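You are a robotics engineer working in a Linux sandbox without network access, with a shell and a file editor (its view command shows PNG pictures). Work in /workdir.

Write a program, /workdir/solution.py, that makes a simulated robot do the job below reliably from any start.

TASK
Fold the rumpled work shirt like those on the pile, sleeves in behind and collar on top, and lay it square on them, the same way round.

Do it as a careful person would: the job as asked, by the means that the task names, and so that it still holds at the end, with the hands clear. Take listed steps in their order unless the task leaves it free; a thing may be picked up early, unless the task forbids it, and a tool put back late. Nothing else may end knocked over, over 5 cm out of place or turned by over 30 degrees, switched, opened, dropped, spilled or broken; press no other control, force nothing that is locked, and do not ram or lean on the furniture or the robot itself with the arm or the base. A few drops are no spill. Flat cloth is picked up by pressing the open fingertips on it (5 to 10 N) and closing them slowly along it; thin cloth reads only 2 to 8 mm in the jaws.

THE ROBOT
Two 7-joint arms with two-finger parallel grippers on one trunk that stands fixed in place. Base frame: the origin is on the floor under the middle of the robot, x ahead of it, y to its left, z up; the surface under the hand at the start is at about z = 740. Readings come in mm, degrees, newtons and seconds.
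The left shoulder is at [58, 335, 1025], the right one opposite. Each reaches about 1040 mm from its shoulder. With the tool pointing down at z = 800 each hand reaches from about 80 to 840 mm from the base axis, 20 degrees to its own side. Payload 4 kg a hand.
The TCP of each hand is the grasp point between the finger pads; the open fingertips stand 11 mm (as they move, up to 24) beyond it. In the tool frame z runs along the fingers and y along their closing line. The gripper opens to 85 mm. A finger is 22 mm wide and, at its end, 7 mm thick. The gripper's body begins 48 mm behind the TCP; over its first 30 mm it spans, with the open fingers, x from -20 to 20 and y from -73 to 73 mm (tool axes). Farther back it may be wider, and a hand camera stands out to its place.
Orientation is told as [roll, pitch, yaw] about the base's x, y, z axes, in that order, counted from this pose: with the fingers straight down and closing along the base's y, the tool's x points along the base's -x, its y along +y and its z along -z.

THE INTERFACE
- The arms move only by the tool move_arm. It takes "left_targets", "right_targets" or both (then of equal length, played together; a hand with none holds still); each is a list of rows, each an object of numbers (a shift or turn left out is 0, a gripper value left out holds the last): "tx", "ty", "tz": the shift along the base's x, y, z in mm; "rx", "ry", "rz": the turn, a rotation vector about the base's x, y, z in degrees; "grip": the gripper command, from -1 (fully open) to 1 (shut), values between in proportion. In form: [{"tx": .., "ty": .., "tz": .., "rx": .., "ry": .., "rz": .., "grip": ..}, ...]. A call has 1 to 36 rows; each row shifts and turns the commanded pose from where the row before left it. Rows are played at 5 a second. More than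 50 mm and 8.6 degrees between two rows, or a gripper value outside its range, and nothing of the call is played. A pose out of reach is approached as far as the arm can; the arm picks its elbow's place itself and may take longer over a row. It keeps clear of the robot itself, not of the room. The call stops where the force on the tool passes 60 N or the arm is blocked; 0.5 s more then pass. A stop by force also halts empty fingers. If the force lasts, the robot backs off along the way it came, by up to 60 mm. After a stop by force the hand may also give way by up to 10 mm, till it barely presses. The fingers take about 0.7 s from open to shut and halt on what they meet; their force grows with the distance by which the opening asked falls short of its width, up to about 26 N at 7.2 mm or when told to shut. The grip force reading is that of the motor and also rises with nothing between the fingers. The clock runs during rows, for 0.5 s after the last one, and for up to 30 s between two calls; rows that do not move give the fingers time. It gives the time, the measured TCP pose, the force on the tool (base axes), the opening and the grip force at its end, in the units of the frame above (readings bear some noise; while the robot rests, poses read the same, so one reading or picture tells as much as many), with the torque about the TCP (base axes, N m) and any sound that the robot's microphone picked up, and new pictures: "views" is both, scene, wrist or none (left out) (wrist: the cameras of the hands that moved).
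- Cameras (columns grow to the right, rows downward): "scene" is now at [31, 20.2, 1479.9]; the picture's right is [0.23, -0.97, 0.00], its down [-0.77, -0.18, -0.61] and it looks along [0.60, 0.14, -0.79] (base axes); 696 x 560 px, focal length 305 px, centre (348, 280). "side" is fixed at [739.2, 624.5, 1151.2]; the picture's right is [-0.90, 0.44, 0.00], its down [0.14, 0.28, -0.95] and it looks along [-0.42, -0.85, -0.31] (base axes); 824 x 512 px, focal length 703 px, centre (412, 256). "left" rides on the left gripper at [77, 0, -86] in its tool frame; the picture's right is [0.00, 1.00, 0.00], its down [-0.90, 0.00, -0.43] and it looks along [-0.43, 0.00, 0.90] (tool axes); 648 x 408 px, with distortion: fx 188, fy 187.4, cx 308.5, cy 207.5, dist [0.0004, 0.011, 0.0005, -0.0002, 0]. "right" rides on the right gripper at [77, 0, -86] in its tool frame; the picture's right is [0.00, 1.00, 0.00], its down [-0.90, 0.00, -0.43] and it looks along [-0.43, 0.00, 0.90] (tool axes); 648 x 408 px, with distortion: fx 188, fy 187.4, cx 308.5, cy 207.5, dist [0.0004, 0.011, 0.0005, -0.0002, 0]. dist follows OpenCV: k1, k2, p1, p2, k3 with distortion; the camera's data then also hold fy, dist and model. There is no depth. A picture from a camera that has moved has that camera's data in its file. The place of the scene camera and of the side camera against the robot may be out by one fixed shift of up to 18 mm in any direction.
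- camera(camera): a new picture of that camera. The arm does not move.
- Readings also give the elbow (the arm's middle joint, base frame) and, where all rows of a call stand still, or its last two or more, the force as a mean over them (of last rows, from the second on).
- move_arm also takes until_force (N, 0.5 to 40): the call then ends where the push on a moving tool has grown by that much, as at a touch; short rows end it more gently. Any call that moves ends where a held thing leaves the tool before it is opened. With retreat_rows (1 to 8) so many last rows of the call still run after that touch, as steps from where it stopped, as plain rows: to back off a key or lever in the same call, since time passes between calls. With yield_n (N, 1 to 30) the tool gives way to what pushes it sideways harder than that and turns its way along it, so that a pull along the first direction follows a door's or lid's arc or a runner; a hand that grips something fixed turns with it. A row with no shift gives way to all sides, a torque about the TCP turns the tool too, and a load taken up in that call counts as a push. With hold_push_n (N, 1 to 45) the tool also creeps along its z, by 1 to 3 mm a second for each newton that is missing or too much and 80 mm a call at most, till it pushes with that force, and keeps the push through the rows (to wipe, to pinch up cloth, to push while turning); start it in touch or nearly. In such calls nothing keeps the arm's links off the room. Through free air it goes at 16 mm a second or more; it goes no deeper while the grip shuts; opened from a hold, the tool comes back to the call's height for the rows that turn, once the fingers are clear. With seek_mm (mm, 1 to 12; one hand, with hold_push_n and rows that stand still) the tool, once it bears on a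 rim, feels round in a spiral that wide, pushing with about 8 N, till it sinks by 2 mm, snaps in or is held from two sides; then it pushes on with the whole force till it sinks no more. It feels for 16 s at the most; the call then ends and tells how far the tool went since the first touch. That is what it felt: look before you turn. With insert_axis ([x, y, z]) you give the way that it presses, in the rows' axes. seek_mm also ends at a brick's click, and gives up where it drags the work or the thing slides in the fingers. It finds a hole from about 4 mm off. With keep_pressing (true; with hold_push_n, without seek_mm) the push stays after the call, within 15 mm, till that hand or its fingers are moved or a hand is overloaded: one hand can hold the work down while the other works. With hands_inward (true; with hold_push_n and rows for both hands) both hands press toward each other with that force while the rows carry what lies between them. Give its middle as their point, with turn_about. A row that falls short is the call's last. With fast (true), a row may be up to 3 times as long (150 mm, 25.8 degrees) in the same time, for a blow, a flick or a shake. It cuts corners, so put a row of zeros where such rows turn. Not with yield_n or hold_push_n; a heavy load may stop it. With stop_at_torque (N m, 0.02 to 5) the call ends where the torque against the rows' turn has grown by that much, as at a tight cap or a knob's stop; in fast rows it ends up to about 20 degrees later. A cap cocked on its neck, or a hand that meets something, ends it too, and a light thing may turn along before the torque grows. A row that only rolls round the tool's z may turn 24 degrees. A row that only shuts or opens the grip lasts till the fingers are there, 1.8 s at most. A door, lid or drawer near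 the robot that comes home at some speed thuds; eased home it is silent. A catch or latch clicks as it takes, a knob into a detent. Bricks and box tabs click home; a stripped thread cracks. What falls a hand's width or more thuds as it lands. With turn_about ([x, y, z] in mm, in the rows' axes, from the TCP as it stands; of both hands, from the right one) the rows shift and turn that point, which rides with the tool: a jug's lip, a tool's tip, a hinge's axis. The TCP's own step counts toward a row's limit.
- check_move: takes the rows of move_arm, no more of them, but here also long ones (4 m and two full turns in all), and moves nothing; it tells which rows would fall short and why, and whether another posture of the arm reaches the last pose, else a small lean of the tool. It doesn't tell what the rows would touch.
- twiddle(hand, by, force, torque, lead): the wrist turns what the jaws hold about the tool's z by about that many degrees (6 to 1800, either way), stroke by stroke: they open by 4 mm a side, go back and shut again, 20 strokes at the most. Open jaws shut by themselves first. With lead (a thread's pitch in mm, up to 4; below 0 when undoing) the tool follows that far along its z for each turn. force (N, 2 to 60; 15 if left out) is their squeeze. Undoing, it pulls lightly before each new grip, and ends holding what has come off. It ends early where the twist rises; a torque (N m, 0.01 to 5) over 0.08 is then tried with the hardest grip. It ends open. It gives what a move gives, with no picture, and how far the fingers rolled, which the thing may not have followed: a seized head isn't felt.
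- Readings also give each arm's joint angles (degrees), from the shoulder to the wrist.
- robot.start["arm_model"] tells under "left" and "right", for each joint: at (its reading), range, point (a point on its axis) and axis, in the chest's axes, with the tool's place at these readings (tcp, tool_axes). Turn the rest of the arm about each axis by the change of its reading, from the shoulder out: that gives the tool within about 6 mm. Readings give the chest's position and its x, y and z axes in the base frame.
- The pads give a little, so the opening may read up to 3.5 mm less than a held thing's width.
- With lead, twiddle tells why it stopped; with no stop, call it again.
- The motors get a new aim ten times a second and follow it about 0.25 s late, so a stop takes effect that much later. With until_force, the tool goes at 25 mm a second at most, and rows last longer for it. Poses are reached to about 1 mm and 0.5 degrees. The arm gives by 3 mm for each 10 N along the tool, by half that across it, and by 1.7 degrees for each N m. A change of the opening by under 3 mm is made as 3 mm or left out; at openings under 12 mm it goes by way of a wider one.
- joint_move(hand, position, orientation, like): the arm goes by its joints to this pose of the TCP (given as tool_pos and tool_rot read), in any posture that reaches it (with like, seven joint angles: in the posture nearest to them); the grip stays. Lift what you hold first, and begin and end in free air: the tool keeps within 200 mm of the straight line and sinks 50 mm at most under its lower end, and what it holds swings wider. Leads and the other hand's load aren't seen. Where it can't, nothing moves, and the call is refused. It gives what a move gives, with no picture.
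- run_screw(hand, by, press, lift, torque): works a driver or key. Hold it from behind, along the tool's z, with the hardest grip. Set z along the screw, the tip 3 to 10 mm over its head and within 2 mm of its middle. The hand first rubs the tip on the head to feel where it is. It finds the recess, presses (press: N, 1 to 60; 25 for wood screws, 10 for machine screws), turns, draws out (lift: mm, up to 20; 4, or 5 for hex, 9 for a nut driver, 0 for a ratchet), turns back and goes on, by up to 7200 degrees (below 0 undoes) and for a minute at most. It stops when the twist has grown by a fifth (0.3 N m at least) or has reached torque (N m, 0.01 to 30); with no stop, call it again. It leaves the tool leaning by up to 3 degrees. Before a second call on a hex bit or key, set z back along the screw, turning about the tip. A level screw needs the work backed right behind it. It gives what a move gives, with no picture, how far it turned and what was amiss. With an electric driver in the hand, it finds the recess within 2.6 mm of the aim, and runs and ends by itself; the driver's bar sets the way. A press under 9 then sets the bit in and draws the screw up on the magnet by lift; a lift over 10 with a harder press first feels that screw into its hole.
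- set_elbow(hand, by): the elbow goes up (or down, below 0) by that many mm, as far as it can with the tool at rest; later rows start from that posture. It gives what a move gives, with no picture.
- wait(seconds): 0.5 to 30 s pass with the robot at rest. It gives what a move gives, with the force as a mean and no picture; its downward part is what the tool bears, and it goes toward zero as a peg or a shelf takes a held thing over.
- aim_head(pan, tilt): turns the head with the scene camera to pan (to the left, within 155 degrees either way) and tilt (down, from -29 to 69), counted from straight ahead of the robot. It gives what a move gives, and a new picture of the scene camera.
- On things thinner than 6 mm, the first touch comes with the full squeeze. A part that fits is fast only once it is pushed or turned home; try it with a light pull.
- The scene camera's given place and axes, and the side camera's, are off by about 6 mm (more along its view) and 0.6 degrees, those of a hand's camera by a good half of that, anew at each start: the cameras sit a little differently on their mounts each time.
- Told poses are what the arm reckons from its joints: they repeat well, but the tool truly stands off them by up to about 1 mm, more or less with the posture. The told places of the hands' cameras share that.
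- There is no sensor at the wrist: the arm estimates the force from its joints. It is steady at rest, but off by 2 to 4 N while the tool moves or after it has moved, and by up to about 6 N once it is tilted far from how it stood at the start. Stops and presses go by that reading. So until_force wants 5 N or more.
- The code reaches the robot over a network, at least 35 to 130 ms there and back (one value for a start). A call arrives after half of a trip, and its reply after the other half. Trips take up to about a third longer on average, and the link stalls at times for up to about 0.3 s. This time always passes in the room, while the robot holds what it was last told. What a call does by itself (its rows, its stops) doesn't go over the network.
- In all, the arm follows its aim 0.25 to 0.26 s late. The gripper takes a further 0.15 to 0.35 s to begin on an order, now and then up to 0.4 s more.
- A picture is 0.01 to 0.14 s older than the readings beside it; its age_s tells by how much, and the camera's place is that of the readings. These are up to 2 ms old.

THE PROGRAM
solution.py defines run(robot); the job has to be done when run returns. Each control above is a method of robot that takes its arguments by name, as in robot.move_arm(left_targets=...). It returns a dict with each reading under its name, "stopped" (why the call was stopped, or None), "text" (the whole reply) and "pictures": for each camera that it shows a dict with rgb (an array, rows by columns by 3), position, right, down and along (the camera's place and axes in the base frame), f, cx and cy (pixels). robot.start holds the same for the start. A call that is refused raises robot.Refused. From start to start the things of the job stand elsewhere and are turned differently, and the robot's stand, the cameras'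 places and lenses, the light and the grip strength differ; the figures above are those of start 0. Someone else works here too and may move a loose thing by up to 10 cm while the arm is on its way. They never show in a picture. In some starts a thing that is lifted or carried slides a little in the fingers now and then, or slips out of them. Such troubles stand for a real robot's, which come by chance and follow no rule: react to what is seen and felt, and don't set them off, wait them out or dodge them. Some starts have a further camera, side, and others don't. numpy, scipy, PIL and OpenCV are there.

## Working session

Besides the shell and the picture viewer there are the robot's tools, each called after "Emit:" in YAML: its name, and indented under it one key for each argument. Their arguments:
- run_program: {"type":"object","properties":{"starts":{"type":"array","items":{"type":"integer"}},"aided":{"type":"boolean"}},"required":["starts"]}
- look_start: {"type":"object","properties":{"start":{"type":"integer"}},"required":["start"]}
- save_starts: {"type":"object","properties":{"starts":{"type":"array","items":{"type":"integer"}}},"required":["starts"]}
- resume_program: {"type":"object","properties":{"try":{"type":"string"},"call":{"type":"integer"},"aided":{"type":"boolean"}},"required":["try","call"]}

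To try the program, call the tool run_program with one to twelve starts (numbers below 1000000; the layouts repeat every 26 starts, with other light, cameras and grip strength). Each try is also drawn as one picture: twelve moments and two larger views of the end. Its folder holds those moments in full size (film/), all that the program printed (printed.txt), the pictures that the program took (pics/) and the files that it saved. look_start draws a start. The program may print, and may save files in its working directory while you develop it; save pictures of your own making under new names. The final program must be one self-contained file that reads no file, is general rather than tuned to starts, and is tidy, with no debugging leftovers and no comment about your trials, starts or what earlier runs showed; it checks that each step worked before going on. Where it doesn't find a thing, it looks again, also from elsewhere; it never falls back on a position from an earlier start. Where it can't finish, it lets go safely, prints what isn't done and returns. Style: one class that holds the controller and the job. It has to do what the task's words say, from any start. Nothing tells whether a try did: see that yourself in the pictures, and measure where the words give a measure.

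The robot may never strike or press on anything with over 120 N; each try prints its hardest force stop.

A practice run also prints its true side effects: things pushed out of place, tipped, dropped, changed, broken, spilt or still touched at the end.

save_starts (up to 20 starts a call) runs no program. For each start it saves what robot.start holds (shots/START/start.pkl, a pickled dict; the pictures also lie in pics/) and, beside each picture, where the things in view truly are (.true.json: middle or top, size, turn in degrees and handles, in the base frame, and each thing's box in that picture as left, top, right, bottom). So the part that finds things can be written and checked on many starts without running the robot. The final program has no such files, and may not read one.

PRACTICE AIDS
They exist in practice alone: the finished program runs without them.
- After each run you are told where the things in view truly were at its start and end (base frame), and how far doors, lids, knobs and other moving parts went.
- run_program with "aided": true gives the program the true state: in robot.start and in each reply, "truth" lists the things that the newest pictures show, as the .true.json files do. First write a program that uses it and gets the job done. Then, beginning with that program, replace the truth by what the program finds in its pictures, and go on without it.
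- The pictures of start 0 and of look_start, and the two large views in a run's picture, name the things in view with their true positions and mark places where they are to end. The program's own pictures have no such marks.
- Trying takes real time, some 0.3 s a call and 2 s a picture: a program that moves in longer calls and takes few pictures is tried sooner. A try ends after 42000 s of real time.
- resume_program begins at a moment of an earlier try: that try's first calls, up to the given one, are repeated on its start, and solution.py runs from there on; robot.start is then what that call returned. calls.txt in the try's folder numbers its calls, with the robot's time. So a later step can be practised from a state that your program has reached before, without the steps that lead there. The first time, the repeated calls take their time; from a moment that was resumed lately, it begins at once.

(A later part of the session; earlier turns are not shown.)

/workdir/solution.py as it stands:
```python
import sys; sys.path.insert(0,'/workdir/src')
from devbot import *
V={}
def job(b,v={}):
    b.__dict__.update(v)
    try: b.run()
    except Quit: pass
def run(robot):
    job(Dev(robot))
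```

```bash
cd /workdir && wc -l src/base.py && cat dev/build.py
```

```text
1245 src/base.py
# build.py dev [limit] | final : writes a self-contained /workdir/solution.py
import sys,re
s=open('/workdir/src/base.py').read()
if sys.argv[1]=='dev':
    s=s[:s.rindex('\n\ndef run(robot):')]
    d=open('/workdir/src/devbot.py').read()
    d=d.replace("; sys.path.insert(0,'/workdir/src')",'').replace('import base\nfrom base import *\n','').replace("base.print=lambda *a:s.log('PRINT',*a)","globals()['print']=lambda *a:s.log('PRINT',*a)")
    d=d.replace("def log(s,*a): print(*a,file=s.f,flush=True)","def log(s,*a): s.f.write(' '.join(map(str,a))+'\\n'); s.f.flush()")
    if sys.argv[2:]: d=d.replace('limit=6000','limit='+sys.argv[2])
    s+='\n\n'+d+'\nV={}\ndef job(b,v={}):\n    b.__dict__.update(v)\n    try: b.run()\n    except Quit: pass\ndef run(robot):\n    job(Dev(robot))\n'
else:
    s=s.replace('''\n    def note(self, what, **facts):\n        pass\n''','')
    s=re.sub(r'\n +self\.note\(.*','',s)
open('/workdir/solution.py','w').write(s)
```

```bash
cd /workdir && sed -n 1,520p src/base.py
```

```text
"""Spread out a rumpled T-shirt, fold it like those on the pile and lay it on them."""
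import re
from contextlib import suppress

import cv2
import numpy as np
from scipy.optimize import minimize
from scipy.spatial.transform import Rotation

HANDS = ("left", "right")
SHOULDER = {"left": np.array([58.0, 335.0, 1025.0]), "right": np.array([58.0, -335.0, 1025.0])}
UPPER_ARM, FOREARM, WRIST_TO_TIPS, TCP_TO_TIPS, CAMERA_OUT = 421.0, 314.0, 332.0, 22.0, 77.0
TABLE, TABLE_DEPTH, PILE_TOP = 740.0, 720.0, 779.0
UP = np.array([0.0, 0.0, 1.0])
LEANS = np.radians(np.arange(-40, 121))

# Top view of the table: rows run toward the robot, columns to its right.
CELL, X_MAX, Y_MAX = 2.0, 1140.0, 1100.0
MAP_X, MAP_Y = np.meshgrid(np.arange(X_MAX, 100, -CELL), np.arange(Y_MAX, -Y_MAX, -CELL), indexing="ij")

# Half outlines in mm (across, toward the collar): the shirt from its hem, a folded one from its middle.
SHIRT = np.array([(0, 0), (240, 0), (240, 400), (292, 395), (365, 525), (207, 600), (88, 645), (75, 660),
                  (40, 644), (0, 640)], float)
FOLDED = np.array([(0, -179), (115, -176), (134, -165), (138, 140), (88, 165), (75, 180), (40, 166), (0, 163)], float)
FOLD, FOLDED_LENGTH = 140.0, 376.0  # half the width of a folded shirt, and its length
TAPER = np.array([139.0, 134.0])  # half the width between the side folds at the chest and near the hem, which ends up hidden
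GROWTH = 17.0  # a folded shirt gets this much longer by being hung from its fold
PRINT = np.array([-10.0, 14.0])  # where the print lies on a folded shirt
TOLERANCE = 25.0
SHOULDER_HOLD = np.array([262.0, 574.0])  # where the sleeve's upper edge is in line with the side seam
HEAP_PINCH = {"width": 56.0, "scoop": 8.0, "descent": (170, 80, 50, 25, 10)}
RIGHT, LEFT, NEAR, NEAR_RIGHT = 1e5 * np.array([(0.25, -1), (-0.2, 1), (-1, 0.4), (-0.7, -1)])  # points far off that way
ATTEMPTS, MOST_LAYS = 5, 30

BLUE = 0.33  # cloth is at least this much bluer than the table
ONE_LAYER, TWO_LAYERS, ALL_LAYERS = 1.1, 2.0, 5.0  # the least that the jaws read with so much cloth in them
NEAREST_HANG = 240.0  # hanging cloth stays this far ahead of the robot's middle


class Setback(Exception):
    """A step did not work out."""


class Slip(Setback):
    """A hand that should hold cloth is empty."""


def unit(v):
    return np.asarray(v, float) / (np.linalg.norm(v) + 1e-9)


def heading(v):
    return float(np.degrees(np.arctan2(v[1], v[0])))


def toward(degrees):
    return np.array([np.cos(np.radians(degrees)), np.sin(np.radians(degrees))])


def wrap(degrees, period=360.0):
    return (degrees + period / 2) % period - period / 2


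def above(xy, height):
    return np.array([xy[0], xy[1], TABLE + height])


def whole(half):
    """The closed outline that has this right half."""
    return np.vstack([half, half[-2::-1] * [-1, 1]])


def sample(line, step=10.0):
    """Evenly spaced points of a counter-clockwise line, and their outward normals."""
    points, normals = [], []
    for a, b in zip(line[:-1], line[1:]):
        count = max(1, int(round(np.linalg.norm(b - a) / step)))
        points += [a + (b - a) * (i + 0.5) / count for i in range(count)]
        normals += [unit([b[1] - a[1], a[0] - b[0]])] * count
    return np.array(points), np.array(normals)


def to_cell(xy):
    xy = np.asarray(xy, float)
    return np.stack([Y_MAX - xy[..., 1], X_MAX - xy[..., 0]], -1) / CELL


def to_xy(cell):
    cell = np.asarray(cell, float)
    return np.stack([X_MAX - cell[..., 1] * CELL, Y_MAX - cell[..., 0] * CELL], -1)


def region(polygon, grow=0.0):
    """The map cells inside a polygon, or within `grow` mm of it."""
    mask = np.zeros(MAP_X.shape, np.uint8)
    corners = [np.round(to_cell(polygon)).astype(np.int32)]
    cv2.fillPoly(mask, corners, 1)
    if grow:
        cv2.polylines(mask, corners, True, 1, int(2 * grow / CELL))
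    return mask > 0


def outlines(mask, least_area):
    """The outer outlines of a mask's patches in the base frame, largest first."""
    mask = cv2.morphologyEx(mask.astype(np.uint8), cv2.MORPH_OPEN, np.ones((3, 3), np.uint8))
    found = cv2.findContours(mask, cv2.RETR_EXTERNAL, cv2.CHAIN_APPROX_NONE)[0]
    found = sorted(found, key=cv2.contourArea, reverse=True)
    return [to_xy(c[:, 0]) for c in found if cv2.contourArea(c) * CELL ** 2 >= least_area]


def centre(outline):
    moments = cv2.moments(np.float32(outline))
    return np.array([moments["m10"], moments["m01"]]) / moments["m00"]


def depth_map(outline):
    """For each map cell, how far it lies inside the outline (negative outside)."""
    inside = region(outline).astype(np.uint8)
    return CELL * (cv2.distanceTransform(inside, cv2.DIST_L2, 5) - cv2.distanceTransform(1 - inside, cv2.DIST_L2, 5))


def lookup(image, xy):
    cells = to_cell(xy).astype(np.float32).reshape(-1, np.shape(xy)[-2], 2)
    values = cv2.remap(image, cells, None, cv2.INTER_LINEAR, borderMode=cv2.BORDER_REPLICATE)
    return values.reshape(np.shape(xy)[:-1])


def place(pose, points):
    """Pattern points on the table; a pose is (x, y, heading of the collar)."""
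    along = toward(pose[2])
    return np.asarray(pose[:2]) + np.asarray(points, float) @ np.array([[along[1], -along[0]], along])


def unplace(pose, points):
    along = toward(pose[2])
    return (np.asarray(points, float) - pose[:2]) @ np.array([[along[1], -along[0]], along]).T


def misfit(depth, inner, outer, cap):
    """How badly points 6 mm inside and outside a pattern's edge agree with a depth map."""
    error = (np.abs(lookup(depth, inner) - 6) + np.abs(lookup(depth, outer) + 6)) / 2
    return np.minimum(error, cap).mean(-1)


def refine(depth, edge, pose, cap=15.0):
    """The pose near the given one at which a pattern's edge fits best, and its misfit."""
    inner, outer = edge[0] - 6 * edge[1], edge[0] + 6 * edge[1]
    middle = edge[0].mean(0)
    start = np.append(place(pose, middle), pose[2])
    best = minimize(lambda p: misfit(depth, place(p, inner - middle), place(p, outer - middle), cap), start,
                    method="Nelder-Mead", options={"initial_simplex": start + np.vstack([np.zeros(3), np.diag([8, 8, 3])]),
                                                   "xatol": 0.2, "fatol": 0.01})
    return np.append(place(best.x, -middle), best.x[2]), float(best.fun)


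def search(depth, outline, edge, anchor, headings):
    """The best pose of a pattern's edge with its anchor point somewhere on the outline."""
    spots = outline[::5, None]
    tried = []
    for angle in headings:
        inner, outer = (place((0, 0, angle), edge[0] + side * edge[1] - anchor) for side in (-6, 6))
        cost = misfit(depth, spots + inner, spots + outer, 80.0)
        tried.append((cost.min(), angle, spots[cost.argmin(), 0] - place((0, 0, angle), anchor)))
    tried.sort(key=lambda entry: entry[0])
    return min((refine(depth, edge, (*origin, angle), 80.0) for _, angle, origin in tried[:4]), key=lambda fit: fit[1])


def project(picture, points):
    """Pixel places of base-frame points, and whether each lies well in front of the camera."""
    rays = (points - picture["position"]).astype(np.float32)
    ahead = rays @ np.float32(picture["along"])
    seen = ahead > 0.45 * np.linalg.norm(rays, axis=-1)
    ahead = np.maximum(ahead, 1.0)
    x, y = rays @ np.float32(picture["right"]) / ahead, rays @ np.float32(picture["down"]) / ahead
    x, y = np.clip(x, -3, 3), np.clip(y, -3, 3)
    k1, k2, p1, p2, k3 = picture.get("dist", np.zeros(5))
    r2 = x * x + y * y
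    radial = 1 + r2 * (k1 + r2 * (k2 + r2 * k3))
    u = picture["cx"] + picture["f"] * (x * radial + 2 * p1 * x * y + p2 * (r2 + 2 * x * x))
    v = picture["cy"] + picture.get("fy", picture["f"]) * (y * radial + p1 * (r2 + 2 * y * y) + 2 * p2 * x * y)
    return u.astype(np.float32), v.astype(np.float32), seen


def table_tint(tints):
    """The typical value among those near to grey, which is the table in this camera's colour cast."""
    tint = 0.05
    for reach in (0.3, 0.2):
        near = tints[np.abs(tints - tint) < reach]
        tint = np.median(near) if len(near) else tint
    return tint


def top_view(pictures, height):
    """Hand-camera pictures merged on a level plane: colours, and how much bluer than the table they are."""
    points = np.dstack([MAP_X, MAP_Y, np.full_like(MAP_X, height)])
    total = np.zeros(MAP_X.shape + (4,), np.float32)
    weights = np.full(MAP_X.shape, 1e-12, np.float32)
    for picture in pictures:
        u, v, seen = project(picture, points)
        clear_rows = picture["cy"] + 0.13 * picture["f"]  # the gripper fills the rows below
        margin = np.minimum(np.minimum(u, picture["rgb"].shape[1] - 1 - u), np.minimum(v, clear_rows - v))
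        nearness = 2e5 / ((points - picture["position"]) ** 2).sum(-1)
        weight = (np.clip(margin / 15, 0, 1) * seen * nearness ** 4).astype(np.float32)
        smooth = cv2.GaussianBlur(picture["rgb"].astype(np.float32), (0, 0), 0.7)
        colours = cv2.remap(smooth, u, v, cv2.INTER_LINEAR)
        blue = np.log((colours[..., 2] + 6) / (colours[..., 0] + 6))
        blue -= table_tint(blue[(weight > 0.004) & (MAP_X > 380) & (MAP_X < 900)])
        total += weight[..., None] * np.dstack([colours, blue])
        weights += weight
    total /= weights[..., None]
    return total[..., :3], total[..., 3]


def least_lean(hand, tip, outward, duck=0.0, cant=0.0):
    """The least lean of the fingers toward `outward` (degrees) with which the arm reaches `tip`, or None.

    With `duck` (up to 1) the hand leans more, which keeps its wrist from under the other arm; `cant` adds so many degrees.
    """
    wanted = cant + duck * np.clip((np.linalg.norm((tip - SHOULDER[hand])[:2]) - 400) / 10, 0, 40)
    leans = LEANS[np.argsort(np.abs(LEANS - np.radians(wanted)), kind="stable")]
    fingers = np.column_stack([np.outer(np.sin(leans), outward), -np.cos(leans)])
    wrist = tip - WRIST_TO_TIPS * fingers - SHOULDER[hand]
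    reach = np.linalg.norm(wrist, axis=1)
    level = np.copysign(np.hypot(wrist[:, 0], wrist[:, 1]) + 1e-6, wrist[:, :2] @ (tip - SHOULDER[hand])[:2])
    bend = np.arccos(np.clip((reach ** 2 + FOREARM ** 2 - UPPER_ARM ** 2) / (2 * reach * FOREARM), -1, 1))
    rise = np.arctan2(wrist[:, 2], level) - bend
    forearm = np.column_stack([wrist[:, :2] * (np.cos(rise) / level)[:, None], np.sin(rise)])
    fits = (reach < 718) & (reach > 275) & ((forearm * fingers).sum(1) > -0.25) & (rise - leans > -1.24)
    return float(np.degrees(leans[fits.argmax()])) if fits.any() else None


def leaning(outward, degrees):
    return Rotation.from_rotvec(np.array([outward[1], -outward[0], 0.0]) * degrees, degrees=True)


def attitude(hand, tip, yaw, duck=0.0, cant=0.0):
    """The hand's orientation at `tip`: turned by `yaw`, and as upright as its reach allows."""
    offset = tip - SHOULDER[hand]
    outward = unit(offset[:2])
    lean = least_lean(hand, tip, outward, duck, cant)
    if lean is None:
        lean = np.degrees(np.arctan2(np.linalg.norm(offset[:2]), -offset[2]))
    return leaning(outward, lean) * Rotation.from_euler("z", yaw, degrees=True)


def reaching(hand, tip, orientation):
    """The orientation, leaned outward as far as it takes for the arm to reach `tip`."""
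    offset = tip - SHOULDER[hand]
    leaned = (leaning(unit(offset[:2]), lean) * orientation for lean in range(60))
    return next((turn for turn in leaned if np.linalg.norm(offset + WRIST_TO_TIPS * turn.apply(UP)) < 722), orientation)


def yaw_for(hand, xy, closing):
    """Of the two yaws that close the fingers along `closing`, the one with the camera on the outer side."""
    neutral = heading(np.asarray(xy[:2]) - SHOULDER[hand][:2]) + 180
    return neutral + wrap(closing - 90 - neutral, 180)


def camera_gap(pose, other):
    """From the camera of the hand at one (fingertip point, orientation, grip) to the axis of the other hand."""
    camera = pose[0] + pose[1].apply([-CAMERA_OUT, 0, 110])
    return np.linalg.norm(np.cross(camera - other[0], other[1].apply(UP)))


def opening(width):
    return float(np.clip(1 - width / 42.5, -1, 1))


def retraction(width):
    """How far the fingertips stand back from the fingertip point at this opening."""
    return 55.15 - np.sqrt(57.15 ** 2 - (width / 2 - 5.5) ** 2)


class View:
    """The shirt as seen from above."""

    def __init__(self, colours, blue, outline):
        self.colours, self.blue, self.outline = colours, blue, outline
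        self.depth = depth_map(outline)

    def nearest(self, xy):
        return self.outline[np.linalg.norm(self.outline - xy, axis=1).argmin()]

    def farthest(self, direction):
        return self.outline[(self.outline @ direction).argmax()]

    def normal(self, xy):
        """The way out of the cloth at a point of the outline."""
        ring = np.array([toward(angle) for angle in range(0, 360, 10)])
        return -unit((np.clip(lookup(self.depth, xy + 35 * ring), -4, 4)[:, None] * ring).sum(0))

    def rim(self, xy, give=35.0, inset=13.0):
        """Where and how to pinch the rim nearest to a point: (place, closing heading, its leeway)."""
        point = self.nearest(xy)
        normal = self.normal(point)
        return point - inset * normal, heading(normal), give

    def follow(self, before, pose, guess):
        """The new pose of what lay at `pose` in an earlier view, by its outline."""
        return refine(self.depth, sample(unplace(pose, before.outline[::8])), guess)[0]

    def lettering(self):
        """The places of the white print on the chest."""
        inside = self.depth > 10
        if not inside.any():
            return np.zeros((0, 2))
        red = self.colours[..., 0]
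        white = inside & (red > 1.55 * np.median(red[inside])) & (self.blue < 0.6 * np.median(self.blue[inside]))
        return np.column_stack([MAP_X[white], MAP_Y[white]])

    def face_up(self, pose):
        return (np.linalg.norm(self.lettering() - place(pose, (0, 470)), axis=1) < 130).sum() > 40

    def side(self, sign):
        """Pose and misfit of the shirt's side seam, sleeve and shoulder: +1 right of the collar, -1 left of it."""
        points, normals = sample(np.vstack([(210, 0), SHIRT[1:]]))
        return search(self.depth, self.outline, (points * [sign, 1], normals * [sign, 1]),
                      np.array([240.0 * sign, 300.0]), range(0, 360, 6))

    def bare_hem(self):
        """Pose and misfit of the hem with the side seam that leads from its left corner away from the robot."""
        edge = sample(np.array([(-240, 280), (-240, 0), (230, 0)], float))
        pose, cost = search(self.depth, self.outline, edge, np.array([-240.0, 0.0]), range(-24, 85, 6))
        return pose, cost if self.edges(pose, 30)[1] < 280 else np.inf

    def frame(self, guess, left=120.0):
        """Pose on the line from the hem's middle to the collar, hem corners, neck, and the collar's misfit.

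        The shoulder line is matched for `left` mm to the left of the collar's middle.
        """
        points, normals = sample(whole(SHIRT), 6.0)
        top = (points[:, 1] > 500) & (points[:, 0] > -left) & (points[:, 0] < 120)
        collar, cost = min((refine(self.depth, (points[top], normals[top]), np.append(place(guess, shift), guess[2]))
                            for shift in ((0, 0), (-25, 0), (25, 0), (0, -25))), key=lambda fit: fit[1])
        corners = {sign: self.farthest(place((0, 0, guess[2]), (sign, -1.3))) for sign in (1, -1)}
        hem, neck = (corners[1] + corners[-1]) / 2, place(collar, SHIRT[-1])
        return np.append(hem, heading(neck - hem)), corners, np.append(neck, collar[2]), cost

    def hem_corner(self, pose, sign):
        expected = place(pose, (240 * sign, 0))
        near = self.outline[np.linalg.norm(self.outline - expected, axis=1) < 110]
        return near[(near @ place((0, 0, pose[2]), (0.7 * sign, -1))).argmax()] if len(near) else self.nearest(expected)

    def package(self, guess):
        """The pose of the folded shirt: in the middle of its fold, heading between its sides."""
        fold = self.ends(guess, 0)[0]
        middles = [place(guess, (self.edges(guess, fold + along).mean(), fold + along)) for along in range(40, 261, 20)]
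        direction = np.polyfit(np.arange(len(middles)), middles, 1)[0]
        pose = np.append(np.mean(middles, axis=0), heading(direction))
        return np.append(place(pose, (0, np.mean([self.ends(pose, across)[0] for across in (-90, 0, 90)]))), pose[2])

    def length(self, pose):
        """From the fold of the folded shirt to the tips of its collar."""
        return max(self.ends(pose, across)[1] for across in range(-90, 91, 15))

    def edges(self, pose, along):
        """The outline's left and right end, across the shirt, at this distance from the hem."""
        points = unplace(pose, self.outline)
        across = points[np.abs(points[:, 1] - along) < 6, 0]
        return np.array([across.min(), across.max()]) if len(across) else np.zeros(2)

    def excess(self, pose, sign):
        """How far the fold of the right (+1) or left (-1) side lies outside its place, at the shoulder and the hem."""
        edges = np.array([[self.edges(pose, along) for along in stations] for stations in ((400, 460, 520), (60, 130, 200))])
        return sign * edges[..., int(sign > 0)].mean(1) - TAPER

    def ends(self, pose, across):
        """The outline's lower and upper end, along the shirt, at this distance from its middle line."""
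        points = unplace(pose, self.outline)
        along = points[np.abs(points[:, 0] - across) < 6, 1]
        return np.array([along.min(), along.max()]) if len(along) else np.zeros(2)

    def creases(self, pose, across, along, contrast=0.07):
        """The share of a panel of the shirt that shows the dark lines of creases."""
        panel = region(place(pose, [(across[i], along[j]) for i, j in ((0, 0), (1, 0), (1, 1), (0, 1))]))
        shade = cv2.GaussianBlur(np.log(self.colours[..., 2] + 6), (0, 0), 1.5)
        dark = cv2.morphologyEx(shade, cv2.MORPH_BLACKHAT, np.ones((11, 11), np.uint8)) > contrast
        return float(dark[panel & (self.depth > 12)].sum() / panel.sum())


class ShirtFolder:
    def __init__(self, robot):
        self.robot = robot
        self.state = dict(robot.start)
        self.yaw = {hand: 180.0 for hand in HANDS}
        self.duck = {hand: 0.0 for hand in HANDS}
        self.cant = {hand: 0.0 for hand in HANDS}
        self.holding = set()
        self.edge = 230.0
        self.middle, self.room, self.left_end = 0.0, 760.0, 380.0
        self.pile = self.pile_home = None
        self.attempts, self.lays, self.on_pile = 0, 0, False
        self.turn_back = np.array([158.0, 164.0])  # how far shoulder and hem go back for the far fold
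        self.turn_over = np.array([366.0, 300.0])  # added to the place of each hold, where it lands in the near fold
        self.bias = {hand: np.zeros(3) for hand in HANDS}

    # ---- moving ----

    def call(self, control, **arguments):
        reply = getattr(self.robot, control)(**arguments)
        self.state.update(reply)
        for hand, picture in (reply.get("pictures") or {}).items():
            if hand in HANDS:
                picture["position"] = picture["position"] - self.orientation(hand).apply(self.bias[hand])
        return reply

    def orientation(self, hand):
        return Rotation.from_euler("xyz", self.state[hand + "_tool_rot"], degrees=True)

    def tip(self, hand):
        return np.array(self.state[hand + "_tool_pos"]) - TCP_TO_TIPS * self.orientation(hand).apply(UP)

    def swivel(self, hand):
        """By how many degrees the elbow stands turned from its highest place; positive is away from the other arm."""
        wrist = self.tip(hand) + WRIST_TO_TIPS * self.orientation(hand).apply(UP) - SHOULDER[hand]
        elbow = self.state[hand + "_elbow"] - SHOULDER[hand]
        sideways = unit(np.cross(UP, wrist))
        turn = np.degrees(np.arctan2(elbow @ sideways, elbow @ np.cross(unit(wrist), sideways)))
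        return float(turn if hand == "left" else -turn)

    def play(self, poses, fast=False, views="none", resumed=0):
        """Take the hands through equally long lists of (fingertip point, orientation, grip or None)."""
        most_mm, most_degrees = (100.0, 20.0) if fast else (49.5, 8.5)
        steps, stages, aims = {hand: [] for hand in poses}, [], []
        last = {hand: (np.array(self.state[hand + "_tool_pos"]), self.orientation(hand)) for hand in poses}
        for number, stage in enumerate(zip(*poses.values())):
            changes = {}
            for hand, (tip, orientation, grip) in zip(poses, stage):
                orientation = reaching(hand, tip, orientation)
                tcp = tip + TCP_TO_TIPS * orientation.apply(UP)
                changes[hand] = (tcp - last[hand][0], (orientation * last[hand][1].inv()).as_rotvec(degrees=True), grip)
                last[hand] = (tcp, orientation)
            count = 1 + int(max(max(np.linalg.norm(shift) / most_mm, np.linalg.norm(turn) / most_degrees)
                                for shift, turn, _ in changes.values()))
            stages += [number] * count
            aims += [[last[hand][0] - changes[hand][0] * left / count for hand in poses] for left in range(count)[::-1]]
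            for hand, (shift, turn, grip) in changes.items():
                row = dict(zip(("tx", "ty", "tz", "rx", "ry", "rz"), (np.append(shift, turn) / count).tolist()))
                steps[hand] += [row if grip is None else dict(row, grip=grip)] * count
        for first in range(0, len(stages), 36):
            reply = self.call("move_arm", fast=fast, views=views if first + 36 >= len(stages) else "none",
                              **{hand + "_targets": rows[first:first + 36] for hand, rows in steps.items()})
            slip = re.search(r"row (\d+).*left the tool", reply["stopped"] or "")
            if slip and self.hold() < ONE_LAYER:
                raise Slip("the cloth slipped out of the fingers")
            if reply["stopped"] and not slip:
                raise Setback(f"the arms were stopped ({reply['stopped']})")
            cut = slip or re.search(r"out of reach.*?row (\d+)", reply["text"])
            played = min(first + (int(cut.group(1)) if cut else 36), len(stages))
            missed = np.linalg.norm(np.array([self.state[hand + "_tool_pos"] for hand in poses]) - aims[played - 1], axis=1)
            if resumed > 5 or missed.max() > 25 and not slip:
                raise Setback("a hand fell short")
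            if slip or cut and played < len(stages):
                rest = {hand: way[stages[played - bool(slip)]:] for hand, way in poses.items()}
                return self.play(rest, fast, views, resumed + 1)
        return reply

    def glide(self, ways, step=46.0, ease=2, yaws=None, straighten=0.0, views="none"):
        """Move the fingertips together along polylines, starting and ending gently; `straighten` takes off that share of lean."""
        lines = {hand: np.vstack([self.tip(hand), way]) for hand, way in ways.items()}
        turns = {hand: (yaws or {}).get(hand, self.yaw[hand]) - self.yaw[hand] for hand in ways}
        legs = np.max([np.linalg.norm(np.diff(line, axis=0), axis=1) for line in lines.values()], axis=0)
        marks = np.append(0, np.cumsum(legs + 1e-6))
        count = ease + 1 + int(max(marks[-1] / step, max(map(abs, turns.values())) / (step / 7)))
        pace = np.minimum(ease + 1, np.minimum(np.arange(1, count + 1), np.arange(count, 0, -1)))
        poses = {}
        for hand, line in lines.items():
            poses[hand] = []
            for done in np.cumsum(pace) / pace.sum():
                tip = np.array([np.interp(done * marks[-1], marks, line[:, axis]) for axis in range(3)])
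                duck, cant = (lean[hand] * (1 - done * straighten) for lean in (self.duck, self.cant))
                poses[hand].append((tip, attitude(hand, tip, self.yaw[hand] + done * turns[hand], duck, cant), None))
            self.yaw[hand] += turns[hand]
            self.duck[hand], self.cant[hand] = duck, cant
        return self.play(poses, fast=step > 48, views=views)

    def home_arm(self, hand):
        side = np.sign(SHOULDER[hand][1])
        self.duck[hand] = self.cant[hand] = 0.0
        try:
            self.call("joint_move", hand=hand, position=[480, 290 * side, 1100], orientation=[0, 0, 180],
                      like=[6, 20, 0, 75, 0, 85, -6 * side])
            self.yaw[hand] = 180.0
        except self.robot.Refused:
            self.glide({hand: [[480, 290 * side, 1100 - TCP_TO_TIPS]]}, step=70, ease=1, yaws={hand: 180.0})

    def home(self):
        """Bring both arms into their working posture, first the one that is in the other's way."""
        first, second = HANDS if self.tip("left")[1] + self.tip("right")[1] < 200 else HANDS[::-1]
        try:
            self.home_arm(first)
        except Setback:
            self.home_arm(second)
            second = first
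        self.home_arm(second)

    def park(self, hand, y):
        """Take an idle hand at least as far to its own side as `y`."""
        tip = self.tip(hand)
        if (y - tip[1]) * SHOULDER[hand][1] > 0:
            self.glide({hand: [[440, y, 1075]]}, step=90, ease=1, yaws={hand: 180.0})

    def raise_elbows(self, hands=HANDS):
        """Turning the wrists makes the elbows wander; put them back on top."""
        for hand in hands:
            if abs(self.swivel(hand)) > 9:
                self.call("set_elbow", hand=hand, by=300)

    # ---- seeing ----

    def scan(self, columns):
        """Hand-camera pictures of the table's whole depth; `columns` gives the y of each hand that looks."""
        rows = [(self.edge + 150, 0.0), (min(self.edge + 420, 640.0), max(0.0, (self.edge - 200) / 9))]
        if np.mean([self.tip(hand)[0] for hand in columns]) > self.edge + 300:
            rows.reverse()
        pictures = []
        for x, lean in rows:
            poses = {}
            for hand, y in columns.items():
                tip = np.array([x + 5 * lean, y, 1075.0])
```

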